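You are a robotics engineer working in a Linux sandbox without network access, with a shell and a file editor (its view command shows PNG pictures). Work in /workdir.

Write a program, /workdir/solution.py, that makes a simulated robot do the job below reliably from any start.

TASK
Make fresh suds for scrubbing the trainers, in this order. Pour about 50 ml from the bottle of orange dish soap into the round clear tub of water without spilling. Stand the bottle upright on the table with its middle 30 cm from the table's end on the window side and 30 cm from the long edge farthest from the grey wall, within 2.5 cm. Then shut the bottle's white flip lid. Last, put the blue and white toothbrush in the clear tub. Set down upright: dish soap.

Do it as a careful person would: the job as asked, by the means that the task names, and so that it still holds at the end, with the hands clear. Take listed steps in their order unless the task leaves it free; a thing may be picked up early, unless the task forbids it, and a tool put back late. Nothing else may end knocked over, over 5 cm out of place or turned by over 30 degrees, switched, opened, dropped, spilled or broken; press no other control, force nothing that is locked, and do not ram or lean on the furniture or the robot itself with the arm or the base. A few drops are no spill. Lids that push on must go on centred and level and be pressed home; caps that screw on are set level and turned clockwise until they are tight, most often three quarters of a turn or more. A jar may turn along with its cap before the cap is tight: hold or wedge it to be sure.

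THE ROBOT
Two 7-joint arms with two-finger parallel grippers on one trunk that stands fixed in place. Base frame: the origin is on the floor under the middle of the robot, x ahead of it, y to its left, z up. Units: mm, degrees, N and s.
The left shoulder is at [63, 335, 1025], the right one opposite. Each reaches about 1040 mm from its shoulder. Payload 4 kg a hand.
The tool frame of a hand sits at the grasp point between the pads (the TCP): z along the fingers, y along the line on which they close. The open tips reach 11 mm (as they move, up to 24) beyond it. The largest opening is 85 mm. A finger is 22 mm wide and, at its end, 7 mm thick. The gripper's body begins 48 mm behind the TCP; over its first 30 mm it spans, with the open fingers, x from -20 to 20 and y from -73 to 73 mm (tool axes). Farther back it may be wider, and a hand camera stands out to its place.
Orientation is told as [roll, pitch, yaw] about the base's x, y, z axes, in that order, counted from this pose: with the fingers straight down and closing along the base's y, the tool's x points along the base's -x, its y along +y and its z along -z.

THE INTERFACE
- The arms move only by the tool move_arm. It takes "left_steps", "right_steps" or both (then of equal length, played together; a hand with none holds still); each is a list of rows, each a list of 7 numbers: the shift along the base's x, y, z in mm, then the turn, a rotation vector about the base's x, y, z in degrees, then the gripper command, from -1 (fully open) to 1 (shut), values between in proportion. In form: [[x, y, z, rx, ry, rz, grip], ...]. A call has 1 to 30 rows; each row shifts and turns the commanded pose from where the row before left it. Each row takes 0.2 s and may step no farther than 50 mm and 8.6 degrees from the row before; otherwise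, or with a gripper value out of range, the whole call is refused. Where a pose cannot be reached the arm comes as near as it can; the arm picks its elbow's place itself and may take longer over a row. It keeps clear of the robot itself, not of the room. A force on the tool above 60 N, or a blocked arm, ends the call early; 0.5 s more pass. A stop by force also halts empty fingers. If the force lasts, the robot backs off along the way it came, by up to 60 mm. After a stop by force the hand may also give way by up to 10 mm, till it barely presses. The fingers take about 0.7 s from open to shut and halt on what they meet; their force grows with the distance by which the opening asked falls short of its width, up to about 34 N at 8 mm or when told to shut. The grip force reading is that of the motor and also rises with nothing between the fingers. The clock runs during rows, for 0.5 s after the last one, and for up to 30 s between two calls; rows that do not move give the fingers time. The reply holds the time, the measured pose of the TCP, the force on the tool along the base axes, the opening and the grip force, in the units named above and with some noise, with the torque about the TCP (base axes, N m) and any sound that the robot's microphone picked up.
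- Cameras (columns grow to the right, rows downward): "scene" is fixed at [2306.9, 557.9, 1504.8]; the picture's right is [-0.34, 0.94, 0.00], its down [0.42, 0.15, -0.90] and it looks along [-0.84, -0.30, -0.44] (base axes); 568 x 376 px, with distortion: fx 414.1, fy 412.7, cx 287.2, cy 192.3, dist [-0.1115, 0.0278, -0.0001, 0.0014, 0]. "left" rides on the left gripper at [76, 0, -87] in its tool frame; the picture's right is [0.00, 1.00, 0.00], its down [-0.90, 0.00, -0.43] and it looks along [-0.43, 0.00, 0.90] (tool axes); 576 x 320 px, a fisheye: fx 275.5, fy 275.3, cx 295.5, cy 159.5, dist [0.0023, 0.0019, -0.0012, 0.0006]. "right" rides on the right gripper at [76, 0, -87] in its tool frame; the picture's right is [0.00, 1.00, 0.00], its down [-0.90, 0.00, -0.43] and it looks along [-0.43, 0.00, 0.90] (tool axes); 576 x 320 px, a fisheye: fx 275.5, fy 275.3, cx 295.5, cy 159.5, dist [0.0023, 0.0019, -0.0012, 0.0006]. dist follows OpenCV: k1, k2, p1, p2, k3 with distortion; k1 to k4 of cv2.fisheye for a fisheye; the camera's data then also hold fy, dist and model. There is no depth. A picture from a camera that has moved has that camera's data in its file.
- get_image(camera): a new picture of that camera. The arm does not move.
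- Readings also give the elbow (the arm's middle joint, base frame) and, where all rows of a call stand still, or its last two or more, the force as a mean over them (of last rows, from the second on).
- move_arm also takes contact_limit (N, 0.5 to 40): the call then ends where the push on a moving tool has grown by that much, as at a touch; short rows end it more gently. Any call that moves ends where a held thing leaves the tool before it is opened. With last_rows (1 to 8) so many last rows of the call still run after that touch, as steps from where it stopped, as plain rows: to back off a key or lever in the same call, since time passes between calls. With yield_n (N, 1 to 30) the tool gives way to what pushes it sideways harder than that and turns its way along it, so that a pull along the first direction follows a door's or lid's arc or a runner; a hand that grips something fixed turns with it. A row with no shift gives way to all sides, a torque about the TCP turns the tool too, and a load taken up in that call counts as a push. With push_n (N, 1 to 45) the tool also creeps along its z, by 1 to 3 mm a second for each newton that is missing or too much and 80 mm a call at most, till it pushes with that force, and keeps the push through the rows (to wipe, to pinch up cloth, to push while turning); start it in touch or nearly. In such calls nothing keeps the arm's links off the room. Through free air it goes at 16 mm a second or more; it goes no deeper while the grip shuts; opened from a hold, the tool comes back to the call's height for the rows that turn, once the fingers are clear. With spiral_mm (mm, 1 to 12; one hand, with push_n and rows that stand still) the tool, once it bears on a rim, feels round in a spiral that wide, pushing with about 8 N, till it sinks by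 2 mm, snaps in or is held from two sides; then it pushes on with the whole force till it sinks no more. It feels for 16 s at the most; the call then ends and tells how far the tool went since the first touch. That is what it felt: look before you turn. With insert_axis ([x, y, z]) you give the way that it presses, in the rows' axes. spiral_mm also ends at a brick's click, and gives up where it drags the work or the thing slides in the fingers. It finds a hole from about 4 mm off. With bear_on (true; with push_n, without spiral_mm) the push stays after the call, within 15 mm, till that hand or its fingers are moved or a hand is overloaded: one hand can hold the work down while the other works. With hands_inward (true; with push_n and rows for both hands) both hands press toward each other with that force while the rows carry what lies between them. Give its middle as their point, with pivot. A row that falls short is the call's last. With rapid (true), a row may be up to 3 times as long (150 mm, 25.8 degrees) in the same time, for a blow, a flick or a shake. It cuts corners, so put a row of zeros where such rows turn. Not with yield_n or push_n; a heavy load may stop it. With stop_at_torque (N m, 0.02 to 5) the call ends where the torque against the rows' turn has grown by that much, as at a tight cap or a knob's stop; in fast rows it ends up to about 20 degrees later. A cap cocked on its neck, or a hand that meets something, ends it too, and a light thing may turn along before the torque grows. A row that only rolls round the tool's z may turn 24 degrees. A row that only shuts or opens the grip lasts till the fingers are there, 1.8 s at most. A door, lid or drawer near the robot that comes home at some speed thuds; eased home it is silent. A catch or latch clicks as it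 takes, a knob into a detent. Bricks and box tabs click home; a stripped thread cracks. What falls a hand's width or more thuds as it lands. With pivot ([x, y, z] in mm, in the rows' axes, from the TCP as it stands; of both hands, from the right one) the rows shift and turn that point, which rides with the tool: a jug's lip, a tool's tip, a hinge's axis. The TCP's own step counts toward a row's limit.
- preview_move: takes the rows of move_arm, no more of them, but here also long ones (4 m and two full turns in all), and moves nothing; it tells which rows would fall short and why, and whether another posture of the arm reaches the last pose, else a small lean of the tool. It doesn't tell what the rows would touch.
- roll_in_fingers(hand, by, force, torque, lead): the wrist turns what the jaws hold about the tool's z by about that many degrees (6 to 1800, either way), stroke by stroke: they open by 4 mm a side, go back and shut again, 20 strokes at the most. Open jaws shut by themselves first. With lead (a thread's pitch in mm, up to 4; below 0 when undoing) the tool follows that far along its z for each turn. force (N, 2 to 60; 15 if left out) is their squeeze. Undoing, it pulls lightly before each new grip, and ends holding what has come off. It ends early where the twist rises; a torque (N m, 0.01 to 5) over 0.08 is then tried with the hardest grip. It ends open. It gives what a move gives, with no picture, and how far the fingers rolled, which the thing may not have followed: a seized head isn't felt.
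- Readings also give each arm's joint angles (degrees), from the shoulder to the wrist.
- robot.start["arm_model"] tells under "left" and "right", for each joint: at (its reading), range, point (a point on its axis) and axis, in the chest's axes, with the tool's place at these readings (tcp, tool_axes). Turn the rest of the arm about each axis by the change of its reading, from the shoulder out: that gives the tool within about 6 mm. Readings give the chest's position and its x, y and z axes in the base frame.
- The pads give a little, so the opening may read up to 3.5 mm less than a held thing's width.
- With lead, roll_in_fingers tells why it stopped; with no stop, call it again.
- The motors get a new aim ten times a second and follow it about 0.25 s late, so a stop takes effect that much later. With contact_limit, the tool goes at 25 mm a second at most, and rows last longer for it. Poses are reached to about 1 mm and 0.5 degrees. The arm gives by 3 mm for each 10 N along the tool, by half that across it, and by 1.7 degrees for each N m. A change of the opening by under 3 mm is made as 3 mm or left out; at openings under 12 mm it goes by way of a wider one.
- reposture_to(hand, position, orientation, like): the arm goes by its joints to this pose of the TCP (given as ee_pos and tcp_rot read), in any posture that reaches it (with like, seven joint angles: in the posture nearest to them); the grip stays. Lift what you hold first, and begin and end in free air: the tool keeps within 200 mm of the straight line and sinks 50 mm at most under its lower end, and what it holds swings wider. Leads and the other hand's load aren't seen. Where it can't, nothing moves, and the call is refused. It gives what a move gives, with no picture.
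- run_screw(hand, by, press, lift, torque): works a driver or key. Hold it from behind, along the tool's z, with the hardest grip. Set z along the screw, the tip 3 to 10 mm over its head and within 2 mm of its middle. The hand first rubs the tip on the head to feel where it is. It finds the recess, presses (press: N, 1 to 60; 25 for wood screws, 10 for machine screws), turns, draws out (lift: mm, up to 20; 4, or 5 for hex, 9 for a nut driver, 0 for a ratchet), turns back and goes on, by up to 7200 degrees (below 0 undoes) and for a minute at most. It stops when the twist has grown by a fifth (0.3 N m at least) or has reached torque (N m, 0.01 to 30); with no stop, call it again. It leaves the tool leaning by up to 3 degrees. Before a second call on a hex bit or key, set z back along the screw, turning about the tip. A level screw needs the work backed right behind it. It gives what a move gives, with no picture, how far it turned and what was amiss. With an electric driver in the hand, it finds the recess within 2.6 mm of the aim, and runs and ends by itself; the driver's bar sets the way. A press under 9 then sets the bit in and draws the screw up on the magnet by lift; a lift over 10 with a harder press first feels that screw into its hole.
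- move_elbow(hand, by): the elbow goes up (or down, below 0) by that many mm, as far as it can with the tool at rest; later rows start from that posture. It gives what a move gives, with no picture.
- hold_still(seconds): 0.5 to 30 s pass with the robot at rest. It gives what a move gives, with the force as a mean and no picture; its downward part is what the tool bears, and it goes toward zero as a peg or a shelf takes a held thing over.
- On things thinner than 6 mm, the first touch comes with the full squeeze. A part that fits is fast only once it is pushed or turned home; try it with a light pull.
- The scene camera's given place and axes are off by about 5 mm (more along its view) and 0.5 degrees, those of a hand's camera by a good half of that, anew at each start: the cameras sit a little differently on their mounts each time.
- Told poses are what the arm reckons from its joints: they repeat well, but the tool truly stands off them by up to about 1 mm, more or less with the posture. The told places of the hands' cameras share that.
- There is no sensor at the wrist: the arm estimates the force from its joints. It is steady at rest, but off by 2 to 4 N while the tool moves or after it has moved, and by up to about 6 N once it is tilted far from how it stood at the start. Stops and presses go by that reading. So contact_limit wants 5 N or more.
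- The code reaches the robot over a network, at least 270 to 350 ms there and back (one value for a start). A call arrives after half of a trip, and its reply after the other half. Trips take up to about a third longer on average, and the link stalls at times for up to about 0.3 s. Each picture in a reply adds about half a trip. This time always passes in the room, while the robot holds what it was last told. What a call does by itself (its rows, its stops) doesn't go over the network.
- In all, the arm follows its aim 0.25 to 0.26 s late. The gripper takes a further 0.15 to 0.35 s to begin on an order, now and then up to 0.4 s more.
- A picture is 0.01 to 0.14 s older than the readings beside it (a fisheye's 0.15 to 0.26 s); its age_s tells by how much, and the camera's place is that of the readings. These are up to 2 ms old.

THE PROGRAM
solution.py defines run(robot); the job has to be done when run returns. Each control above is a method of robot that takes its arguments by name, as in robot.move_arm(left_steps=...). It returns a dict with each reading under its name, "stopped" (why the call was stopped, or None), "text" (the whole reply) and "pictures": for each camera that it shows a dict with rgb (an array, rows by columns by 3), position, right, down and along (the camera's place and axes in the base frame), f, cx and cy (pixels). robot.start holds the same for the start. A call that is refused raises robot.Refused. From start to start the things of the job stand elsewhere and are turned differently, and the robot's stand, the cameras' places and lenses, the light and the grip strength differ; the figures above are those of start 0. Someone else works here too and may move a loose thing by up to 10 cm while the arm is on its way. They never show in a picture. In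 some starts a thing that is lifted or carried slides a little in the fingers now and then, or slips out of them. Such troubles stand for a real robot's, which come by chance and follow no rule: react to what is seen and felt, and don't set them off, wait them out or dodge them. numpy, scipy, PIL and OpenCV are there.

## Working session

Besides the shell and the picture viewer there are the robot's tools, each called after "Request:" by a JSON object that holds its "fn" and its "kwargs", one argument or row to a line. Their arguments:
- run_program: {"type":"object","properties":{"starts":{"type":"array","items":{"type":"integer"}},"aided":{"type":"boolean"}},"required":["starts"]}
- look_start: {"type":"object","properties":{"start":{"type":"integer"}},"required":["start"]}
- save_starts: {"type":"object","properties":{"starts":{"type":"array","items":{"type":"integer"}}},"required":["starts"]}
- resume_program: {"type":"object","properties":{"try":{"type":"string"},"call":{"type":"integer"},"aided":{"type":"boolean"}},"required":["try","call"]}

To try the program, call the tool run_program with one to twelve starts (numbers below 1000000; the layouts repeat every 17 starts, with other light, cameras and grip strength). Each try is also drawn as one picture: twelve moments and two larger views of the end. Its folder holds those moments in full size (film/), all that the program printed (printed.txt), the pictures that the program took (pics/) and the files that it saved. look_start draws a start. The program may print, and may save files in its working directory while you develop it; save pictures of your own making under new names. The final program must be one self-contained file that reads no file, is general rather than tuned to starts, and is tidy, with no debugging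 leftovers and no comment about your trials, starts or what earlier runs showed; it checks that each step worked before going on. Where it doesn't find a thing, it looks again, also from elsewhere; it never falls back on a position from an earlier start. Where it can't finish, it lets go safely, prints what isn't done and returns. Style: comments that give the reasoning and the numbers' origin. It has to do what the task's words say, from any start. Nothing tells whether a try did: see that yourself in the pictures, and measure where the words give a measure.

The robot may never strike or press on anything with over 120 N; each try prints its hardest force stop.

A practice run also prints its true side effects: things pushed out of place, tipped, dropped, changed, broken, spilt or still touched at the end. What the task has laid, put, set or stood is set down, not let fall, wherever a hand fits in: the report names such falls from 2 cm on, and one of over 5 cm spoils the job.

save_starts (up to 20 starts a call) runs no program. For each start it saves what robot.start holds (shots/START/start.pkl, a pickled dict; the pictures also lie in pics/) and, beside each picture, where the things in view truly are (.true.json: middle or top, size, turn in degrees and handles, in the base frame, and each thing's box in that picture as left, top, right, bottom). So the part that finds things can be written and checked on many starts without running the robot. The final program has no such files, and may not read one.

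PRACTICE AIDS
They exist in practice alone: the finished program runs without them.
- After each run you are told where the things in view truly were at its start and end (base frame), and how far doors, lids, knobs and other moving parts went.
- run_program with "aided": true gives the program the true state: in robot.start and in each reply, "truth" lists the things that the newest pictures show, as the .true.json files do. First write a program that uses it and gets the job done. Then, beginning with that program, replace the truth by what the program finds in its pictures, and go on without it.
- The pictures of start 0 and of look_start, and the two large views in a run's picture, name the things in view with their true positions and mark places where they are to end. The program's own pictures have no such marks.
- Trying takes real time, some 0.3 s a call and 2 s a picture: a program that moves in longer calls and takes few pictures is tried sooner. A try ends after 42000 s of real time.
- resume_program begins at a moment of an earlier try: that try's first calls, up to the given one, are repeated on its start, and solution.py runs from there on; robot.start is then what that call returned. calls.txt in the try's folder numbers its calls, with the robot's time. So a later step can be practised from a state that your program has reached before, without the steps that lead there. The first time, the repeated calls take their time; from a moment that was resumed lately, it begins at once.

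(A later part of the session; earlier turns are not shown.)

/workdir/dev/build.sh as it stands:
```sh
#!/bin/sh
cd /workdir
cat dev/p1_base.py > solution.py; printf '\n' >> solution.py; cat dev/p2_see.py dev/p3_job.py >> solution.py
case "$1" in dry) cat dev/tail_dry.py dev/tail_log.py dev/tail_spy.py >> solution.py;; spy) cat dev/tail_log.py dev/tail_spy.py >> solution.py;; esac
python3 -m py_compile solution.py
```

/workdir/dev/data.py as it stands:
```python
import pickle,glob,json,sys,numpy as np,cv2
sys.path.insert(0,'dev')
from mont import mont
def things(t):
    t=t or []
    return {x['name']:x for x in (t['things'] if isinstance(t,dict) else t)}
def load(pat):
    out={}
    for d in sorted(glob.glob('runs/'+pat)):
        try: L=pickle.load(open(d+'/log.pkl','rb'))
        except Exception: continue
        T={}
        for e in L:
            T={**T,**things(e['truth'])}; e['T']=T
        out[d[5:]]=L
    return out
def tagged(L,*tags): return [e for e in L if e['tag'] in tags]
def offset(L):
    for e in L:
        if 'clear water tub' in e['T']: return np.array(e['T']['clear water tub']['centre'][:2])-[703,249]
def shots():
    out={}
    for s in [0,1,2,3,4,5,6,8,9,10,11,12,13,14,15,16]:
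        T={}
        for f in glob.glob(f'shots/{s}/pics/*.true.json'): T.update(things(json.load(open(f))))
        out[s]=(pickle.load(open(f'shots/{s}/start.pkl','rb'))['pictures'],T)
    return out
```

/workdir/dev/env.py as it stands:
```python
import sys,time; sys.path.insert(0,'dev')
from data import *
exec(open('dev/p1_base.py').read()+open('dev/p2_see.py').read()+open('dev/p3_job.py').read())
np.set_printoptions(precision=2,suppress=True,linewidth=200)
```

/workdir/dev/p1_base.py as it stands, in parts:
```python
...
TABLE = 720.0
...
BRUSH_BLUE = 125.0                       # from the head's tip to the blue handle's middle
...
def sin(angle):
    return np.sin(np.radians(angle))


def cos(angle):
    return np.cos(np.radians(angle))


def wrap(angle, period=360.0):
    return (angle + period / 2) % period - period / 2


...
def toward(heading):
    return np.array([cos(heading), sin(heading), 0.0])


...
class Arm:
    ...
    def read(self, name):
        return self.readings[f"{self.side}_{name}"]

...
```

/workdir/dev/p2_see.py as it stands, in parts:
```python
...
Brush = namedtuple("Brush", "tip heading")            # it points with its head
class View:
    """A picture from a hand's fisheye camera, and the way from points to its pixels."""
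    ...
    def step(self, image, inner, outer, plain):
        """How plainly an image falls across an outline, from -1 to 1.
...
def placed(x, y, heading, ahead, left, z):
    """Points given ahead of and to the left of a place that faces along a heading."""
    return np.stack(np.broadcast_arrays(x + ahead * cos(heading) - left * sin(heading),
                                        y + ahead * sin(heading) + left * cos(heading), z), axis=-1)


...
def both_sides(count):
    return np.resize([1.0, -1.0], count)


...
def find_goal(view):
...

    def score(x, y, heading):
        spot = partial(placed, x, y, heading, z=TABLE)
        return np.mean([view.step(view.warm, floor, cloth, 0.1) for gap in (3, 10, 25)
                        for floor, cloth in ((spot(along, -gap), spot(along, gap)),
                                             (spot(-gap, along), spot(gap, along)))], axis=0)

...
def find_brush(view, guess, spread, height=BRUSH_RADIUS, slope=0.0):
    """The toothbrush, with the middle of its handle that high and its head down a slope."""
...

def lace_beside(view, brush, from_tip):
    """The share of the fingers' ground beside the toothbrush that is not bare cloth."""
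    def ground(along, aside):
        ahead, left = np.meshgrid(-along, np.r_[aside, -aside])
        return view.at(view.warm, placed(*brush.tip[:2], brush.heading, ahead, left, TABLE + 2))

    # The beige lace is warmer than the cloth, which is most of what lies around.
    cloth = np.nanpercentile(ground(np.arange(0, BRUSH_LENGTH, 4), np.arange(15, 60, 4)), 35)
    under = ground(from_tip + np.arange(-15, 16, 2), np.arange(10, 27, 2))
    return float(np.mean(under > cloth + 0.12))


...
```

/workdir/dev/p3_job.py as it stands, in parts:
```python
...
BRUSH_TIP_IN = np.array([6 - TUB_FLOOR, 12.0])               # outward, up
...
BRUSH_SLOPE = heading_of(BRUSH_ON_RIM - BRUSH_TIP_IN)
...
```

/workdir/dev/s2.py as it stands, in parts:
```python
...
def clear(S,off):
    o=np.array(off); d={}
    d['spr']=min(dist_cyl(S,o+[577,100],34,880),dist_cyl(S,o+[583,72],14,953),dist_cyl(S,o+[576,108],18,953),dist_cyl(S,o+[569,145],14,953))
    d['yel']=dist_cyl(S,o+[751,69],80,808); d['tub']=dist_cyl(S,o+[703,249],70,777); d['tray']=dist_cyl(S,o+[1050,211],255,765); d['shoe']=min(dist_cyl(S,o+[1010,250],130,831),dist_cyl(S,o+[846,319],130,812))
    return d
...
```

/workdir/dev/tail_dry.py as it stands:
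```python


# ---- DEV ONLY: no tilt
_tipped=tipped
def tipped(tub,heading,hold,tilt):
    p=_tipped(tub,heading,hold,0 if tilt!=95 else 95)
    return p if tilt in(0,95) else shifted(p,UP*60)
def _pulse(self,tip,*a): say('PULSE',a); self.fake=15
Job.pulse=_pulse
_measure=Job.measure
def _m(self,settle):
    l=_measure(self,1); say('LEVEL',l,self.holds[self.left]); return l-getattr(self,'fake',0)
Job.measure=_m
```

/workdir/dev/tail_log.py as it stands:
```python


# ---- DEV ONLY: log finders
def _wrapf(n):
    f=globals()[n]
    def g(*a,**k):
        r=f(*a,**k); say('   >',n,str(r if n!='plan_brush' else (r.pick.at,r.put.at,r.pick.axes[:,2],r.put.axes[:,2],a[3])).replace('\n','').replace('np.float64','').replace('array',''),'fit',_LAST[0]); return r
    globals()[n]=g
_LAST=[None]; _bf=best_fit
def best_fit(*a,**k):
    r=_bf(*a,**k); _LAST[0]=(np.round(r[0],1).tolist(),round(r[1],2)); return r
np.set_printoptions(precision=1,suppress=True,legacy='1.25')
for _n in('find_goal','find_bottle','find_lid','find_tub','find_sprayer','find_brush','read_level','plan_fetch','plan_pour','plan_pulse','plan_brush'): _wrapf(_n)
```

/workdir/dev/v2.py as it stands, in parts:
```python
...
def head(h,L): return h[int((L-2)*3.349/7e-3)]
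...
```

```bash
cd /workdir && python3 - <<'E'
import re
s=open('dev/p2_see.py').read()
old=s[s.index("    def score(x, y, heading):\n        def line(ahead, left=0):"):s.index("def lace_beside")]
new='''    patch, _ = best_fit(blue_patch, guess[:2], [spread, spread], rounds=4)

    def line(heading, along, aside, ahead, left=0):
        return placed(*patch, heading, along + ahead * cos(slope), aside + left,
                      TABLE + height - ahead * sin(slope))

    def score(*place):
        # From the handle's middle: blue to 57 mm either way, a white inlay toward
        # the tail, and the white neck from 57 to 97 mm toward the head.
        spots = partial(line, *place)
        handle, side = np.linspace(-50, 50, 12), both_sides(12)
        neck, thumb, inlay = 77 + handle / 3, 30 + handle / 3, -17 + handle / 3
        return (2 * view.step(view.blue, spots(handle, 4 * side), spots(handle, 12 * side), 0.5)
                + 2 * view.step(view.blue, spots(handle), spots(handle, 25 * side), 0.5)
                + view.step(view.blue, spots(52 * side), spots(62 * side), 0.5)
                + view.step(view.light, spots(neck), spots(neck, 9 * side), 0.2)
                + view.step(view.blue, spots(thumb), spots(inlay), 0.3)) / 7

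    # One end at a time, since the handle alone fits nearly as well the wrong way round.
    (heading, _, _), _ = best_fit(score, [0, 0, 0], [200, 60, 12], rounds=6)
    place, fit = max((best_fit(score, [heading + turn, 0, 0], [15, 60, 12], rounds=10)
                      for turn in (0, 180)), key=lambda found: found[1])
    return Brush(line(*place, BRUSH_BLUE), place[0]) if fit > 0.45 else None


'''
s=s.replace(old,new)
open('dev/p2_see.py','w').write(s)
E
cat > dev/t6.py <<'E'
exec(open('dev/env.py').read())
_bf=best_fit; FITS=[]
def best_fit(*a,**k):
    r=_bf(*a,**k); FITS.append(round(r[1],2)); return r
pat=sys.argv[1]
for name,L in load(pat).items():
    for i,e in enumerate(L):
        if e['cam']!='left' or 'blue toothbrush' not in e['T'] or e['tag']=='start': continue
        tb=e['T']['blue toothbrush']; c=np.array(tb['centre']); v=View(e['pic'])
        if v.axes[2,2]>-0.6: continue
        FITS.clear(); t=time.time()
        intub=c[2]>745
        if intub: b=find_brush(v,np.array(e['T']['clear water tub']['centre']),130,BRUSH_TIP_IN[1]-4+BRUSH_BLUE*sin(BRUSH_SLOPE),BRUSH_SLOPE)
        elif v.eye[2]<1100: b=find_brush(v,c,30)
        else: b=find_brush(v,(660,300),260)
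        h=tb.get('turn') or tb.get('turn_deg') or tb.get('turned') or [x for k,x in tb.items() if 'turn' in k or 'yaw' in k][0]
        if b is None: print(name,i,'NONE',FITS,intub); continue
        mid=b.tip-92*toward(b.heading)*(cos(BRUSH_SLOPE) if intub else 1)
        d=mid-c
        print(name,i,'tub' if intub else '', int(v.eye[2]),'along %.1f side %.1f head %.1f'%(d@toward(h),d@toward(h+90),wrap(b.heading-h)),FITS,'%.1fs'%(time.time()-t))
E
python3 dev/t6.py '01[012]*'
```

```text
010_start3 6  1229 along -0.3 side -3.9 head 0.8 [0.66, 0.8, 0.8, 0.54] 0.2s
010_start3 7  1229 along -2.2 side -2.1 head 0.3 [0.67, 0.82, 0.82, 0.54] 0.2s
010_start3 30  1229 along -0.1 side -3.5 head 0.5 [0.7, 0.81, 0.81, 0.54] 0.2s
010_start3 31  1050 along 1.5 side -1.4 head 1.1 [0.73, 0.83, 0.83, 0.56] 0.2s
010_start3 32  921 along -2.2 side 0.5 head 1.2 [0.73, 0.76, 0.76, 0.54] 0.2s
010_start3 33  832 along -0.6 side 0.4 head 1.0 [0.72, 0.68, 0.68, 0.58] 0.2s
011_start0 6  1230 along -4.4 side 2.7 head -0.6 [0.75, 0.76, 0.76, 0.52] 0.2s
011_start0 7  1229 along -3.0 side 3.8 head -0.7 [0.76, 0.77, 0.77, 0.52] 0.2s
011_start1 6  1229 along 2.6 side -3.0 head -0.1 [0.61, 0.78, 0.78, 0.6] 0.2s
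011_start1 7  1229 along -0.9 side -3.3 head -0.9 [0.57, 0.81, 0.81, 0.59] 0.2s
011_start14 6  1229 along -0.6 side 3.8 head 0.2 [0.65, 0.76, 0.76, 0.54] 0.2s
011_start14 7  1229 along 0.4 side 3.5 head 0.2 [0.63, 0.76, 0.76, 0.53] 0.2s
011_start14 24  1229 along -0.4 side 4.7 head 0.8 [0.65, 0.76, 0.76, 0.54] 0.2s
011_start14 25  1049 along 2.9 side 4.3 head 1.6 [0.68, 0.8, 0.8, 0.58] 0.2s
011_start14 26  922 along -7.9 side 0.7 head 1.4 [0.71, 0.75, 0.75, 0.54] 0.2s
011_start14 27  832 along -3.9 side -0.2 head 0.9 [0.75, 0.7, 0.7, 0.59] 0.2s
011_start14 28  844 along -7.4 side -0.4 head 2.7 [0.77, 0.66, 0.67, 0.61] 0.2s
011_start14 29 tub 942 along -57.7 side 0.8 head 179.6 [0.62, 0.74, 0.74, 0.7] 0.2s
011_start14 30  1230 along 1.0 side 5.6 head 0.4 [0.68, 0.77, 0.78, 0.56] 0.2s
011_start14 31  1049 along 1.1 side 4.9 head 1.5 [0.66, 0.8, 0.8, 0.57] 0.2s
011_start14 32  920 along -3.4 side 0.5 head 2.0 [0.68, 0.76, 0.76, 0.57] 0.2s
011_start14 33  831 along -4.2 side 0.1 head 0.8 [0.7, 0.7, 0.71, 0.57] 0.2s
011_start14 34  844 along -8.7 side 0.7 head 2.9 [0.73, 0.64, 0.69, 0.59] 0.2s
011_start14 35 tub 942 along -58.8 side 1.8 head 179.6 [0.83, 0.75, 0.76, 0.68] 0.2s
011_start14 36  1229 along -5.4 side 4.5 head -0.7 [0.62, 0.79, 0.79, 0.53] 0.2s
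011_start14 37  1050 along -6.7 side 3.8 head -0.3 [0.7, 0.8, 0.8, 0.57] 0.2s
011_start14 38  921 along -5.7 side 1.2 head -0.1 [0.78, 0.77, 0.77, 0.58] 0.2s
011_start14 39  831 along -6.1 side 1.5 head 1.8 [0.8, 0.71, 0.71, 0.61] 0.2s
011_start14 40  844 along -8.8 side 1.4 head 4.1 [0.84, 0.66, 0.66, 0.61] 0.2s
011_start14 41 tub 941 along -59.5 side 2.9 head -179.6 [0.88, 0.84, 0.84, 0.66] 0.2s
011_start14 42  1228 along -3.4 side -5.7 head -1.1 [0.65, 0.79, 0.79, 0.59] 0.3s
011_start2 6  1230 along -0.4 side -1.8 head 0.5 [0.56, 0.73, 0.73, 0.51] 0.2s
011_start2 7  1229 along 0.1 side -2.3 head 0.7 [0.57, 0.73, 0.73, 0.51] 0.2s
011_start2 24  1229 along -0.5 side -1.4 head 0.4 [0.57, 0.75, 0.75, 0.51] 0.2s
011_start2 25  1050 along -0.6 side -1.6 head 1.2 [0.61, 0.78, 0.78, 0.55] 0.2s
011_start2 26  904 along -3.8 side 2.0 head 0.8 [0.66, 0.74, 0.74, 0.54] 0.2s
011_start2 27  816 along -1.1 side 1.0 head 0.2 [0.69, 0.69, 0.69, 0.54] 0.2s
011_start2 28  828 along -7.6 side 2.4 head -1.7 [0.73, 0.67, 0.68, 0.61] 0.2s
011_start2 29 tub 925 along -69.1 side 3.2 head -178.3 [0.85, 0.88, 0.89, 0.64] 0.2s
011_start2 30 NONE [0.19, 0.27, 0.28, 0.26] False
011_start2 31 NONE [0.24, 0.37, 0.37, 0.29] False
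011_start2 32 NONE [-0.01, 0.24, 0.24, 0.21] False
011_start2 33 NONE [-0.0, 0.16, 0.17, 0.16] False
011_start2 34 NONE [-0.0, 0.16, 0.16, 0.16] False
011_start2 35 NONE [0.02, 0.23, 0.24, 0.23] False
011_start2 36 NONE [0.27, 0.35, 0.35, 0.32] False
011_start2 37 NONE [0.27, 0.37, 0.37, 0.29] False
011_start2 38 NONE [0.1, 0.13, 0.13, 0.08] False
011_start2 39 NONE [0.1, 0.13, 0.13, 0.08] False
011_start4 6  1229 along -0.5 side 2.4 head -0.8 [0.74, 0.78, 0.78, 0.53] 0.2s
011_start4 7  1230 along -3.9 side 1.8 head -0.5 [0.77, 0.82, 0.82, 0.51] 0.2s
011_start9 6  1230 along -1.9 side 1.6 head 0.8 [0.61, 0.72, 0.72, 0.52] 0.2s
011_start9 7  1229 along -3.5 side 1.5 head 1.2 [0.6, 0.73, 0.73, 0.53] 0.2s
012_start0 5  1230 along -4.1 side 3.4 head -0.3 [0.74, 0.76, 0.76, 0.52] 0.2s
012_start0 7  1230 along -3.9 side 3.2 head -0.3 [0.74, 0.77, 0.77, 0.51] 0.2s
012_start0 16  1229 along -3.7 side 3.0 head -0.5 [0.75, 0.75, 0.76, 0.52] 0.2s
012_start0 17  1229 along -3.8 side 3.0 head -0.4 [0.75, 0.76, 0.76, 0.52] 0.2s
012_start0 18  904 along -5.9 side -1.4 head -0.1 [0.73, 0.77, 0.77, 0.52] 0.2s
012_start0 19 tub 1228 along -3.1 side 0.7 head 0.1 [0.68, 0.78, 0.78, 0.57] 0.2s
012_start2 5  1229 along -0.4 side -1.9 head 0.4 [0.56, 0.75, 0.75, 0.5] 0.2s
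012_start2 7  1230 along -0.6 side -1.7 head 0.5 [0.58, 0.74, 0.74, 0.51] 0.2s
012_start2 16  1229 along -1.4 side -2.0 head 0.5 [0.52, 0.73, 0.73, 0.49] 0.2s
012_start2 17  1230 along -1.3 side -2.0 head 0.5 [0.54, 0.73, 0.74, 0.5] 0.2s
012_start2 18  923 along -2.0 side -1.8 head 1.0 [0.64, 0.78, 0.78, 0.55] 0.2s
012_start2 19 tub 1229 along -6.7 side -2.0 head 1.8 [0.54, 0.79, 0.79, 0.55] 0.2s
012_start3 5  1229 along -1.7 side -4.2 head 0.5 [0.68, 0.81, 0.81, 0.54] 0.2s
012_start3 7  1229 along -0.5 side -3.4 head 0.4 [0.68, 0.8, 0.8, 0.53] 0.2s
012_start3 16  1229 along -1.3 side -3.7 head 0.4 [0.67, 0.8, 0.8, 0.54] 0.2s
012_start3 17  1229 along -1.4 side -3.6 head 0.5 [0.66, 0.8, 0.8, 0.54] 0.2s
012_start3 18  939 along 0.9 side 0.7 head 1.5 [0.73, 0.82, 0.82, 0.58] 0.2s
012_start3 19 tub 1229 along 0.5 side -4.4 head -0.5 [0.72, 0.85, 0.85, 0.52] 0.2s
012_start9 5  1229 along -1.4 side 1.3 head 0.5 [0.63, 0.73, 0.73, 0.52] 0.3s
012_start9 7  1229 along -2.1 side 1.7 head 0.6 [0.62, 0.73, 0.73, 0.53] 0.2s
012_start9 19  1229 along -2.0 side 1.5 head 0.3 [0.61, 0.71, 0.71, 0.52] 0.2s
012_start9 20  1229 along -2.2 side 1.4 head 0.3 [0.62, 0.72, 0.73, 0.52] 0.2s
012_start9 21  922 along 1.0 side 2.4 head 1.1 [0.69, 0.78, 0.78, 0.57] 0.2s
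012_start9 22  1229 along -2.2 side 1.7 head 0.5 [0.64, 0.73, 0.73, 0.52] 0.2s
012_start9 23  1229 along -2.1 side 1.8 head 0.6 [0.64, 0.73, 0.73, 0.52] 0.2s
012_start9 24  922 along 0.9 side 2.5 head 1.1 [0.7, 0.78, 0.79, 0.58] 0.2s
012_start9 25 tub 1230 along -4.3 side 1.6 head 0.8 [0.54, 0.68, 0.68, 0.38] 0.2s
```

```bash
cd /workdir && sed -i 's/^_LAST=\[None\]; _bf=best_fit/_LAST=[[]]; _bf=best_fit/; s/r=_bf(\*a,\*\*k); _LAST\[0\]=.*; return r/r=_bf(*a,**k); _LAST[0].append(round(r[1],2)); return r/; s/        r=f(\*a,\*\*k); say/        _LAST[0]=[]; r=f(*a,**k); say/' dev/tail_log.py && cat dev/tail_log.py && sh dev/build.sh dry
```

```text
# ---- DEV ONLY: log finders
def _wrapf(n):
    f=globals()[n]
    def g(*a,**k):
        _LAST[0]=[]; r=f(*a,**k); say('   >',n,str(r if n!='plan_brush' else (r.pick.at,r.put.at,r.pick.axes[:,2],r.put.axes[:,2],a[3])).replace('\n','').replace('np.float64','').replace('array',''),'fit',_LAST[0]); return r
    globals()[n]=g
_LAST=[[]]; _bf=best_fit
def best_fit(*a,**k):
    r=_bf(*a,**k); _LAST[0].append(round(r[1],2)); return r
np.set_printoptions(precision=1,suppress=True,legacy='1.25')
for _n in('find_goal','find_bottle','find_lid','find_tub','find_sprayer','find_brush','read_level','plan_fetch','plan_pour','plan_pulse','plan_brush'): _wrapf(_n)
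```

Request:
{"fn": "run_program", "kwargs": {
  "starts": [18,21,22,23,25,27,28,29,30,31,32,33],
  "aided": true
}}

```text
start 18: the program ran to its end; ended at 207 s after 87 calls; force stops 0; side effects: none; picture: runs/013_start18/film.png
truly, at the start (base frame, mm): dish soap bottle middle [796.0, -109.0, 843.0], turned -72.0 degrees; clear water tub middle [703.0, 249.0, 748.0], turned 180.0 degrees; shoe washing table top [997.0, -15.0, 720.0], turned 180.0 degrees; dish soap flip lid middle [803.0, -130.0, 987.0], turned to 88.0 degrees (shut 0.0, open 150.0); blue toothbrush middle [504.0, 265.0, 728.0], turned -92.0 degrees; water sprayer trigger middle [569.0, 148.0, 908.0], turned to -0.0 degrees (shut 0.0, open 24.0); clear water sprayer middle [576.0, 108.0, 837.0], turned -80.0 degrees
truly, at the end (base frame, mm): dish soap bottle middle [795.0, -203.0, 843.0], turned -136.0 degrees; clear water tub middle [703.0, 249.0, 748.0], turned 180.0 degrees; shoe washing table top [997.0, -15.0, 720.0], turned 180.0 degrees; dish soap flip lid middle [795.0, -203.0, 973.0], turned to -0.0 degrees (shut 0.0, open 150.0); blue toothbrush middle [697.0, 280.0, 769.0], turned -76.0 degrees; water sprayer trigger middle [569.0, 148.0, 908.0], turned to -0.0 degrees (shut 0.0, open 24.0); green brush pot middle [632.0, -150.0, 763.0], turned 180.0 degrees; red brush pot middle [532.0, -168.0, 763.0], turned 180.0 degrees; clear water sprayer middle [576.0, 108.0, 837.0], turned -80.0 degrees; yellow soap tub middle [751.0, 69.0, 764.0], turned -163.0 degrees; beige shoelace middle [604.0, 339.0, 723.0]; beige shoelace middle [598.0, 344.0, 722.0]
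truly, parts that move: dish soap flip lid turns from 0 (shut) to 150 (open) degrees: 88 at the start, -0 to 88.2 on the way, -0 at the end; water sprayer trigger turns from 0 (shut) to 24 (open) degrees: -0 at the start, -0 to -0 on the way, -0 at the end; white left trainer tongue turns from 0 (shut) to 150 (open) degrees: 45.8 at the start, 45.8 to 45.8 on the way, 45.8 at the end; white right trainer tongue turns from 0 (shut) to 150 (open) degrees: 150 at the start, 150 to 150 on the way, 150 at the end
The level has sunk by 15.8 mm: 52 ml are poured.
Done: pouring the soap.
Done: standing the bottle.
Done: shutting the lid.
Done: putting the toothbrush in the tub.

start 21: the program ran to its end; ended at 202 s after 88 calls; force stops 0; side effects: none; picture: runs/013_start21/film.png
truly, at the start (base frame, mm): dish soap bottle middle [788.0, -159.0, 843.0], turned -72.0 degrees; clear water tub middle [753.0, 199.0, 748.0], turned 180.0 degrees; shoe washing table top [1047.0, -65.0, 720.0], turned 180.0 degrees; dish soap flip lid middle [795.0, -180.0, 987.0], turned to 88.0 degrees (shut 0.0, open 150.0); blue toothbrush middle [592.0, 204.0, 728.0], turned -48.0 degrees; water sprayer trigger middle [619.0, 98.0, 908.0], turned to -0.0 degrees (shut 0.0, open 24.0)
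truly, at the end (base frame, mm): dish soap bottle middle [845.0, -248.0, 843.0], turned -135.0 degrees; clear water tub middle [751.0, 199.0, 748.0], turned -177.0 degrees; shoe washing table top [1047.0, -65.0, 720.0], turned 180.0 degrees; dish soap flip lid middle [845.0, -248.0, 973.0], turned to -0.0 degrees (shut 0.0, open 150.0); blue toothbrush middle [730.0, 223.0, 769.0], turned -45.0 degrees; green brush pot middle [682.0, -200.0, 763.0], turned 180.0 degrees; red brush pot middle [582.0, -218.0, 763.0], turned 180.0 degrees; water sprayer trigger middle [619.0, 98.0, 908.0], turned to -0.0 degrees (shut 0.0, open 24.0); clear water sprayer middle [626.0, 58.0, 837.0], turned -80.0 degrees; yellow soap tub middle [801.0, 19.0, 764.0], turned -163.0 degrees; beige shoelace middle [648.0, 294.0, 722.0]; beige shoelace middle [654.0, 289.0, 723.0]
truly, parts that move: dish soap flip lid turns from 0 (shut) to 150 (open) degrees: 88 at the start, -0 to 88.2 on the way, -0 at the end; water sprayer trigger turns from 0 (shut) to 24 (open) degrees: -0 at the start, -0 to -0 on the way, -0 at the end; white right trainer tongue turns from 0 (shut) to 150 (open) degrees: 150 at the start, 150 to 150 on the way, 150 at the end
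The level has sunk by 14.5 mm: 48 ml are poured.
Done: pouring the soap.
Done: standing the bottle.
Done: shutting the lid.
Done: putting the toothbrush in the tub.

start 22: the program ran to its end; ended at 205 s after 88 calls; force stops 0; side effects: none; picture: runs/013_start22/film.png
truly, at the start (base frame, mm): dish soap bottle middle [790.0, -96.0, 843.0], turned -72.0 degrees; clear water tub middle [753.0, 249.0, 748.0], turned 180.0 degrees; shoe washing table top [1047.0, -15.0, 720.0], turned 180.0 degrees; dish soap flip lid middle [797.0, -117.0, 987.0], turned to 88.0 degrees (shut 0.0, open 150.0); blue toothbrush middle [579.0, 292.0, 730.0], turned 75.0 degrees; water sprayer trigger middle [619.0, 148.0, 908.0], turned to -0.0 degrees (shut 0.0, open 24.0); clear water sprayer middle [626.0, 108.0, 837.0], turned -80.0 degrees; red brush pot middle [582.0, -168.0, 763.0], turned 180.0 degrees
truly, at the end (base frame, mm): dish soap bottle middle [843.0, -201.0, 843.0], turned -134.0 degrees; clear water tub middle [752.0, 249.0, 748.0], turned -178.0 degrees; shoe washing table top [1047.0, -15.0, 720.0], turned 180.0 degrees; dish soap flip lid middle [843.0, -201.0, 973.0], turned to -0.0 degrees (shut 0.0, open 150.0); blue toothbrush middle [732.0, 275.0, 769.0], turned -60.0 degrees; water sprayer trigger middle [619.0, 148.0, 908.0], turned to -0.0 degrees (shut 0.0, open 24.0); green brush pot middle [682.0, -150.0, 763.0], turned 180.0 degrees; red brush pot middle [582.0, -168.0, 763.0], turned 180.0 degrees; clear water sprayer middle [626.0, 108.0, 837.0], turned -80.0 degrees; yellow soap tub middle [801.0, 69.0, 764.0], turned -163.0 degrees; beige shoelace middle [654.0, 339.0, 723.0]; beige shoelace middle [648.0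, 344.0, 722.0]
truly, parts that move: dish soap flip lid turns from 0 (shut) to 150 (open) degrees: 88 at the start, -0 to 88.2 on the way, -0 at the end; water sprayer trigger turns from 0 (shut) to 24 (open) degrees: -0 at the start, -0 to -0 on the way, -0 at the end; white right trainer tongue turns from 0 (shut) to 150 (open) degrees: 150 at the start, 150 to 150 on the way, 150 at the end
The level has sunk by 15.0 mm: 49 ml are poured.
Done: pouring the soap.
Done: standing the bottle.
Done: shutting the lid.
Done: putting the toothbrush in the tub.

start 23: the program ran to its end; ended at 223 s after 100 calls; force stops 0; side effects: none; picture: runs/013_start23/film.png
truly, at the start (base frame, mm): dish soap bottle middle [641.0, 7.0, 843.0], turned -72.0 degrees; clear water tub middle [703.0, 249.0, 748.0], turned 180.0 degrees; shoe washing table top [997.0, -15.0, 720.0], turned 180.0 degrees; dish soap flip lid middle [648.0, -14.0, 987.0], turned to 88.0 degrees (shut 0.0, open 150.0); blue toothbrush middle [538.0, 285.0, 731.0], turned -92.0 degrees; red brush pot middle [532.0, -168.0, 763.0], turned 180.0 degrees; water sprayer trigger middle [569.0, 148.0, 908.0], turned to -0.0 degrees (shut 0.0, open 24.0); clear water sprayer middle [576.0, 108.0, 837.0], turned -80.0 degrees; green brush pot middle [632.0, -150.0, 763.0], turned 180.0 degrees
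truly, at the end (base frame, mm): dish soap bottle middle [794.0, -200.0, 843.0], turned -135.0 degrees; clear water tub middle [703.0, 249.0, 748.0], turned 180.0 degrees; shoe washing table top [997.0, -15.0, 720.0], turned 180.0 degrees; dish soap flip lid middle [794.0, -200.0, 973.0], turned to -0.0 degrees (shut 0.0, open 150.0); blue toothbrush middle [680.0, 271.0, 768.0], turned -44.0 degrees; water sprayer trigger middle [569.0, 148.0, 908.0], turned to -0.0 degrees (shut 0.0, open 24.0); green brush pot middle [632.0, -150.0, 763.0], turned 180.0 degrees; red brush pot middle [532.0, -168.0, 763.0], turned 180.0 degrees; clear water sprayer middle [576.0, 108.0, 837.0], turned -80.0 degrees; yellow soap tub middle [751.0, 69.0, 764.0], turned -163.0 degrees; beige shoelace middle [599.0, 342.0, 724.0]; beige shoelace middle [592.0, 340.0, 722.0]
truly, parts that move: dish soap flip lid turns from 0 (shut) to 150 (open) degrees: 88 at the start, -0 to 88.1 on the way, -0 at the end; water sprayer trigger turns from 0 (shut) to 24 (open) degrees: -0 at the start, -0 to -0 on the way, -0 at the end; white right trainer tongue turns from 0 (shut) to 150 (open) degrees: 150 at the start, 150 to 150 on the way, 150 at the end
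The level has sunk by 15.8 mm: 52 ml are poured.
Done: pouring the soap.
Done: standing the bottle.
Done: shutting the lid.
Once more: the left hand ended 168 mm off its aim (stopped in row 7 (left hand): the held thing left the tool; the commanded pose is now the measured one).
Done: putting the toothbrush in the tub.

start 25: the program ran to its end; ended at 208 s after 87 calls; force stops 0; side effects: none; picture: runs/013_start25/film.png
truly, at the start (base frame, mm): dish soap bottle middle [641.0, -43.0, 843.0], turned -72.0 degrees; clear water tub middle [703.0, 199.0, 748.0], turned 180.0 degrees; shoe washing table top [997.0, -65.0, 720.0], turned 180.0 degrees; dish soap flip lid middle [648.0, -64.0, 987.0], turned to 88.0 degrees (shut 0.0, open 150.0); blue toothbrush middle [581.0, 366.0, 728.0], turned 34.0 degrees; water sprayer trigger middle [569.0, 98.0, 908.0], turned to -0.0 degrees (shut 0.0, open 24.0); clear water sprayer middle [576.0, 58.0, 837.0], turned -80.0 degrees; red brush pot middle [532.0, -218.0, 763.0], turned 180.0 degrees
truly, at the end (base frame, mm): dish soap bottle middle [796.0, -246.0, 843.0], turned -138.0 degrees; clear water tub middle [703.0, 199.0, 748.0], turned 180.0 degrees; shoe washing table top [997.0, -65.0, 720.0], turned 180.0 degrees; dish soap flip lid middle [796.0, -246.0, 973.0], turned to -0.0 degrees (shut 0.0, open 150.0); blue toothbrush middle [703.0, 230.0, 769.0], turned -90.0 degrees; green brush pot middle [632.0, -200.0, 763.0], turned 180.0 degrees; red brush pot middle [532.0, -218.0, 763.0], turned 180.0 degrees; water sprayer trigger middle [569.0, 98.0, 908.0], turned to -0.0 degrees (shut 0.0, open 24.0); clear water sprayer middle [576.0, 58.0, 837.0], turned -80.0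 degrees; yellow soap tub middle [751.0, 19.0, 764.0], turned -163.0 degrees; beige shoelace middle [596.0, 293.0, 724.0]; beige shoelace middle [602.0, 292.0, 722.0]
truly, parts that move: dish soap flip lid turns from 0 (shut) to 150 (open) degrees: 88 at the start, -0 to 88.2 on the way, -0 at the end; water sprayer trigger turns from 0 (shut) to 24 (open) degrees: -0 at the start, -0 to -0 on the way, -0 at the end; white right trainer tongue turns from 0 (shut) to 150 (open) degrees: 150 at the start, 150 to 150 on the way, 150 at the end
The level has sunk by 14.8 mm: 48 ml are poured.
Done: pouring the soap.
Done: standing the bottle.
Done: shutting the lid.
Done: putting the toothbrush in the tub.

start 27: the program ran to its end; ended at 208 s after 88 calls; force stops 0; side effects: none; picture: runs/013_start27/film.png
truly, at the start (base frame, mm): dish soap bottle middle [783.0, -76.0, 843.0], turned -72.0 degrees; clear water tub middle [753.0, 249.0, 748.0], turned 180.0 degrees; shoe washing table top [1047.0, -15.0, 720.0], turned 180.0 degrees; dish soap flip lid middle [790.0, -97.0, 987.0], turned to 88.0 degrees (shut 0.0, open 150.0); blue toothbrush middle [626.0, 210.0, 728.0], turned -52.0 degrees; water sprayer trigger middle [619.0, 148.0, 908.0], turned to -0.0 degrees (shut 0.0, open 24.0)
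truly, at the end (base frame, mm): dish soap bottle middle [836.0, -208.0, 843.0], turned -135.0 degrees; clear water tub middle [753.0, 249.0, 748.0], turned 180.0 degrees; shoe washing table top [1047.0, -15.0, 720.0], turned 180.0 degrees; dish soap flip lid middle [836.0, -208.0, 973.0], turned to -0.0 degrees (shut 0.0, open 150.0); blue toothbrush middle [761.0, 279.0, 769.0], turned -105.0 degrees; water sprayer trigger middle [619.0, 148.0, 908.0], turned to -0.0 degrees (shut 0.0, open 24.0); green brush pot middle [682.0, -150.0, 763.0], turned 180.0 degrees; red brush pot middle [582.0, -168.0, 763.0], turned 180.0 degrees; clear water sprayer middle [626.0, 108.0, 837.0], turned -80.0 degrees; yellow soap tub middle [801.0, 69.0, 764.0], turned -163.0 degrees; beige shoelace middle [654.0, 339.0, 723.0]; beige shoelace middle [648.0, 344.0, 722.0]
truly, parts that move: dish soap flip lid turns from 0 (shut) to 150 (open) degrees: 88 at the start, -0 to 89.2 on the way, -0 at the end; water sprayer trigger turns from 0 (shut) to 24 (open) degrees: -0 at the start, -0 to -0 on the way, -0 at the end; white right trainer tongue turns from 0 (shut) to 150 (open) degrees: 150 at the start, 150 to 150 on the way, 150 at the end
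The level has sunk by 17.2 mm: 57 ml are poured.
Done: pouring the soap.
Done: standing the bottle.
Done: shutting the lid.
Done: putting the toothbrush in the tub.

start 28: the program ran to its end; ended at 265 s after 115 calls; force stops 0; side effects: none; picture: runs/013_start28/film.png
truly, at the start (base frame, mm): dish soap bottle middle [599.0, -19.0, 843.0], turned -72.0 degrees; clear water tub middle [703.0, 249.0, 748.0], turned 180.0 degrees; shoe washing table top [997.0, -15.0, 720.0], turned 180.0 degrees; dish soap flip lid middle [606.0, -40.0, 987.0], turned to 88.0 degrees (shut 0.0, open 150.0); blue toothbrush middle [576.0, 210.0, 728.0], turned -52.0 degrees; water sprayer trigger middle [569.0, 148.0, 908.0], turned to -0.0 degrees (shut 0.0, open 24.0); clear water sprayer middle [576.0, 108.0, 837.0], turned -80.0 degrees; red brush pot middle [532.0, -168.0, 763.0], turned 180.0 degrees
truly, at the end (base frame, mm): dish soap bottle middle [794.0, -195.0, 843.0], turned -135.0 degrees; clear water tub middle [703.0, 249.0, 748.0], turned 180.0 degrees; shoe washing table top [997.0, -15.0, 720.0], turned 180.0 degrees; dish soap flip lid middle [794.0, -195.0, 973.0], turned to -0.0 degrees (shut 0.0, open 150.0); blue toothbrush middle [683.0, 274.0, 769.0], turned -62.0 degrees; water sprayer trigger middle [569.0, 148.0, 908.0], turned to -0.0 degrees (shut 0.0, open 24.0); green brush pot middle [632.0, -150.0, 763.0], turned 180.0 degrees; red brush pot middle [532.0, -168.0, 763.0], turned 180.0 degrees; clear water sprayer middle [576.0, 108.0, 837.0], turned -80.0 degrees; yellow soap tub middle [751.0, 69.0, 764.0], turned -163.0 degrees; beige shoelace middle [604.0, 339.0, 723.0]; beige shoelace middle [598.0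, 344.0, 722.0]
truly, parts that move: dish soap flip lid turns from 0 (shut) to 150 (open) degrees: 88 at the start, -0 to 88.3 on the way, -0 at the end; water sprayer trigger turns from 0 (shut) to 24 (open) degrees: -0 at the start, -0 to -0 on the way, -0 at the end; white right trainer tongue turns from 0 (shut) to 150 (open) degrees: 150 at the start, 150 to 150 on the way, 150 at the end
The level has sunk by 15.0 mm: 49 ml are poured.
Done: pouring the soap.
Done: standing the bottle.
Done: shutting the lid.
Done: putting the toothbrush in the tub.

start 29: the program ran to its end; ended at 200 s after 88 calls; force stops 0; side effects: none; picture: runs/013_start29/film.png
truly, at the start (base frame, mm): dish soap bottle middle [610.0, -117.0, 843.0], turned -72.0 degrees; clear water tub middle [703.0, 149.0, 748.0], turned 180.0 degrees; shoe washing table top [997.0, -115.0, 720.0], turned 180.0 degrees; dish soap flip lid middle [617.0, -138.0, 987.0], turned to 88.0 degrees (shut 0.0, open 150.0); blue toothbrush middle [567.0, 343.0, 728.0], turned 13.0 degrees; water sprayer trigger middle [569.0, 48.0, 908.0], turned to -0.0 degrees (shut 0.0, open 24.0); clear water sprayer middle [576.0, 8.0, 837.0], turned -80.0 degrees
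truly, at the end (base frame, mm): dish soap bottle middle [793.0, -303.0, 843.0], turned -139.0 degrees; clear water tub middle [703.0, 149.0, 748.0], turned 180.0 degrees; shoe washing table top [997.0, -115.0, 720.0], turned 180.0 degrees; dish soap flip lid middle [793.0, -303.0, 973.0], turned to -0.0 degrees (shut 0.0, open 150.0); blue toothbrush middle [701.0, 180.0, 769.0], turned -90.0 degrees; green brush pot middle [632.0, -250.0, 763.0], turned 180.0 degrees; red brush pot middle [532.0, -268.0, 763.0], turned 180.0 degrees; water sprayer trigger middle [569.0, 48.0, 908.0], turned to -0.0 degrees (shut 0.0, open 24.0); clear water sprayer middle [576.0, 8.0, 837.0], turned -80.0 degrees; yellow soap tub middle [751.0, -31.0, 764.0], turned -163.0 degrees; beige shoelace middle [598.0, 244.0, 722.0]; beige shoelace middle [604.0, 239.0, 723.0]
truly, parts that move: dish soap flip lid turns from 0 (shut) to 150 (open) degrees: 88 at the start, -0 to 88.2 on the way, -0 at the end; water sprayer trigger turns from 0 (shut) to 24 (open) degrees: -0 at the start, -0 to -0 on the way, -0 at the end; white right trainer tongue turns from 0 (shut) to 150 (open) degrees: 150 at the start, 150 to 150 on the way, 150 at the end
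The level has sunk by 15.2 mm: 50 ml are poured.
Done: pouring the soap.
Done: standing the bottle.
Done: shutting the lid.
Done: putting the toothbrush in the tub.

start 30: the program ran to its end; ended at 216 s after 93 calls; force stops 0; side effects: none; picture: runs/013_start30/film.png
truly, at the start (base frame, mm): dish soap bottle middle [792.0, -135.0, 843.0], turned -72.0 degrees; clear water tub middle [703.0, 249.0, 748.0], turned 180.0 degrees; shoe washing table top [997.0, -15.0, 720.0], turned 180.0 degrees; dish soap flip lid middle [799.0, -156.0, 987.0], turned to 88.0 degrees (shut 0.0, open 150.0); blue toothbrush middle [597.0, 418.0, 728.0], turned 29.0 degrees; water sprayer trigger middle [569.0, 148.0, 908.0], turned to -0.0 degrees (shut 0.0, open 24.0); clear water sprayer middle [576.0, 108.0, 837.0], turned -80.0 degrees
truly, at the end (base frame, mm): dish soap bottle middle [794.0, -207.0, 843.0], turned -138.0 degrees; clear water tub middle [703.0, 249.0, 748.0], turned 180.0 degrees; shoe washing table top [997.0, -15.0, 720.0], turned 180.0 degrees; dish soap flip lid middle [794.0, -207.0, 973.0], turned to -0.0 degrees (shut 0.0, open 150.0); blue toothbrush middle [711.0, 280.0, 769.0], turned -105.0 degrees; water sprayer trigger middle [569.0, 148.0, 908.0], turned to -0.0 degrees (shut 0.0, open 24.0); green brush pot middle [632.0, -150.0, 763.0], turned 180.0 degrees; red brush pot middle [532.0, -168.0, 763.0], turned 180.0 degrees; clear water sprayer middle [576.0, 108.0, 837.0], turned -80.0 degrees; yellow soap tub middle [751.0, 69.0, 764.0], turned -163.0 degrees; beige shoelace middle [603.0, 334.0, 723.0]; beige shoelace middle [599.0, 340.0, 722.0]
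truly, parts that move: dish soap flip lid turns from 0 (shut) to 150 (open) degrees: 88 at the start, -0 to 88.2 on the way, -0 at the end; water sprayer trigger turns from 0 (shut) to 24 (open) degrees: -0 at the start, -0 to -0 on the way, -0 at the end; white left trainer tongue turns from 0 (shut) to 150 (open) degrees: 45.8 at the start, 45.8 to 45.8 on the way, 45.8 at the end; white right trainer tongue turns from 0 (shut) to 150 (open) degrees: 150 at the start, 150 to 150 on the way, 150 at the end
The level has sunk by 14.8 mm: 48 ml are poured.
Done: pouring the soap.
Done: standing the bottle.
Done: shutting the lid.
Done: putting the toothbrush in the tub.

start 31: the program ran to its end; ended at 206 s after 89 calls; force stops 0; side effects: none; picture: runs/013_start31/film.png
truly, at the start (base frame, mm): dish soap bottle middle [705.0, -79.0, 843.0], turned -72.0 degrees; clear water tub middle [803.0, 199.0, 748.0], turned 180.0 degrees; shoe washing table top [1097.0, -65.0, 720.0], turned 180.0 degrees; dish soap flip lid middle [712.0, -100.0, 987.0], turned to 88.0 degrees (shut 0.0, open 150.0); blue toothbrush middle [667.0, 226.0, 730.0], turned 88.0 degrees; water sprayer trigger middle [669.0, 98.0, 908.0], turned to -0.0 degrees (shut 0.0, open 24.0)
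truly, at the end (base frame, mm): dish soap bottle middle [890.0, -252.0, 843.0], turned -136.0 degrees; clear water tub middle [803.0, 199.0, 748.0], turned 180.0 degrees; shoe washing table top [1097.0, -65.0, 720.0], turned 180.0 degrees; dish soap flip lid middle [890.0, -252.0, 973.0], turned to -0.0 degrees (shut 0.0, open 150.0); blue toothbrush middle [821.0, 225.0, 769.0], turned -122.0 degrees; green brush pot middle [732.0, -200.0, 763.0], turned 180.0 degrees; red brush pot middle [632.0, -218.0, 763.0], turned 180.0 degrees; water sprayer trigger middle [669.0, 98.0, 908.0], turned to -0.0 degrees (shut 0.0, open 24.0); clear water sprayer middle [676.0, 58.0, 837.0], turned -80.0 degrees; yellow soap tub middle [851.0, 19.0, 764.0], turned -163.0 degrees; beige shoelace middle [701.0, 287.0, 723.0]; beige shoelace middle [699.0, 294.0, 722.0]
truly, parts that move: dish soap flip lid turns from 0 (shut) to 150 (open) degrees: 88 at the start, -0 to 88.2 on the way, -0 at the end; water sprayer trigger turns from 0 (shut) to 24 (open) degrees: -0 at the start, -0 to -0 on the way, -0 at the end; white right trainer tongue turns from 0 (shut) to 150 (open) degrees: 150 at the start, 150 to 150 on the way, 150 at the end
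The level has sunk by 15.5 mm: 51 ml are poured.
Done: pouring the soap.
Done: standing the bottle.
Done: shutting the lid.
Done: putting the toothbrush in the tub.

start 32: the program ran to its end; ended at 201 s after 87 calls; force stops 0; side effects: none; picture: runs/013_start32/film.png
truly, at the start (base frame, mm): dish soap bottle middle [793.0, -130.0, 843.0], turned -72.0 degrees; clear water tub middle [753.0, 199.0, 748.0], turned 180.0 degrees; shoe washing table top [1047.0, -65.0, 720.0], turned 180.0 degrees; dish soap flip lid middle [800.0, -151.0, 987.0], turned to 88.0 degrees (shut 0.0, open 150.0); blue toothbrush middle [591.0, 204.0, 728.0], turned -51.0 degrees; water sprayer trigger middle [619.0, 98.0, 908.0], turned to -0.0 degrees (shut 0.0, open 24.0); clear water sprayer middle [626.0, 58.0, 837.0], turned -80.0 degrees
truly, at the end (base frame, mm): dish soap bottle middle [838.0, -243.0, 843.0], turned -134.0 degrees; clear water tub middle [753.0, 199.0, 748.0], turned 180.0 degrees; shoe washing table top [1047.0, -65.0, 720.0], turned 180.0 degrees; dish soap flip lid middle [838.0, -243.0, 973.0], turned to -0.0 degrees (shut 0.0, open 150.0); blue toothbrush middle [766.0, 228.0, 769.0], turned -120.0 degrees; green brush pot middle [682.0, -200.0, 763.0], turned 180.0 degrees; red brush pot middle [582.0, -218.0, 763.0], turned 180.0 degrees; water sprayer trigger middle [619.0, 98.0, 908.0], turned to -0.0 degrees (shut 0.0, open 24.0); clear water sprayer middle [626.0, 58.0, 837.0], turned -80.0 degrees; yellow soap tub middle [801.0, 19.0, 764.0], turned -163.0 degrees; beige shoelace middle [648.0, 294.0, 722.0]; beige shoelace middle [654.0, 289.0, 723.0]
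truly, parts that move: dish soap flip lid turns from 0 (shut) to 150 (open) degrees: 88 at the start, -0 to 88.2 on the way, -0 at the end; water sprayer trigger turns from 0 (shut) to 24 (open) degrees: -0 at the start, -0 to -0 on the way, -0 at the end; white left trainer tongue turns from 0 (shut) to 150 (open) degrees: 45.8 at the start, 45.8 to 45.8 on the way, 45.8 at the end; white right trainer tongue turns from 0 (shut) to 150 (open) degrees: 150 at the start, 150 to 150 on the way, 150 at the end
The level has sunk by 15.2 mm: 50 ml are poured.
Done: pouring the soap.
Done: standing the bottle.
Done: shutting the lid.
Done: putting the toothbrush in the tub.

start 33: the program ran to its end; ended at 235 s after 103 calls; force stops 0; side effects: none; picture: runs/013_start33/film.png
truly, at the start (base frame, mm): dish soap bottle middle [661.0, -76.0, 843.0], turned -72.0 degrees; clear water tub middle [753.0, 199.0, 748.0], turned 180.0 degrees; shoe washing table top [1047.0, -65.0, 720.0], turned 180.0 degrees; dish soap flip lid middle [668.0, -97.0, 987.0], turned to 88.0 degrees (shut 0.0, open 150.0); blue toothbrush middle [608.0, 222.0, 730.0], turned -94.0 degrees; water sprayer trigger middle [619.0, 98.0, 908.0], turned to -0.0 degrees (shut 0.0, open 24.0); clear water sprayer middle [626.0, 58.0, 837.0], turned -80.0 degrees
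truly, at the end (base frame, mm): dish soap bottle middle [835.0, -252.0, 843.0], turned -138.0 degrees; clear water tub middle [753.0, 199.0, 748.0], turned 180.0 degrees; shoe washing table top [1047.0, -65.0, 720.0], turned 180.0 degrees; dish soap flip lid middle [835.0, -252.0, 973.0], turned to -0.0 degrees (shut 0.0, open 150.0); blue toothbrush middle [769.0, 226.0, 770.0], turned -119.0 degrees; green brush pot middle [682.0, -200.0, 763.0], turned 180.0 degrees; red brush pot middle [582.0, -218.0, 763.0], turned 180.0 degrees; water sprayer trigger middle [619.0, 98.0, 908.0], turned to -0.0 degrees (shut 0.0, open 24.0); clear water sprayer middle [626.0, 58.0, 837.0], turned -80.0 degrees; yellow soap tub middle [801.0, 19.0, 764.0], turned -163.0 degrees; beige shoelace middle [652.0, 289.0, 723.0]; beige shoelace middle [650.0, 295.0, 722.0]
truly, parts that move: dish soap flip lid turns from 0 (shut) to 150 (open) degrees: 88 at the start, -0 to 89.1 on the way, -0 at the end; water sprayer trigger turns from 0 (shut) to 24 (open) degrees: -0 at the start, -0 to -0 on the way, -0 at the end; white right trainer tongue turns from 0 (shut) to 150 (open) degrees: 150 at the start, 150 to 150 on the way, 150 at the end
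The level has sunk by 16.2 mm: 53 ml are poured.
Done: pouring the soap.
Done: standing the bottle.
Done: shutting the lid.
Once more: the left hand ended 153 mm off its aim (stopped in row 8 (left hand): the held thing left the tool; the commanded pose is now the measured one).
Done: putting the toothbrush in the tub.
```

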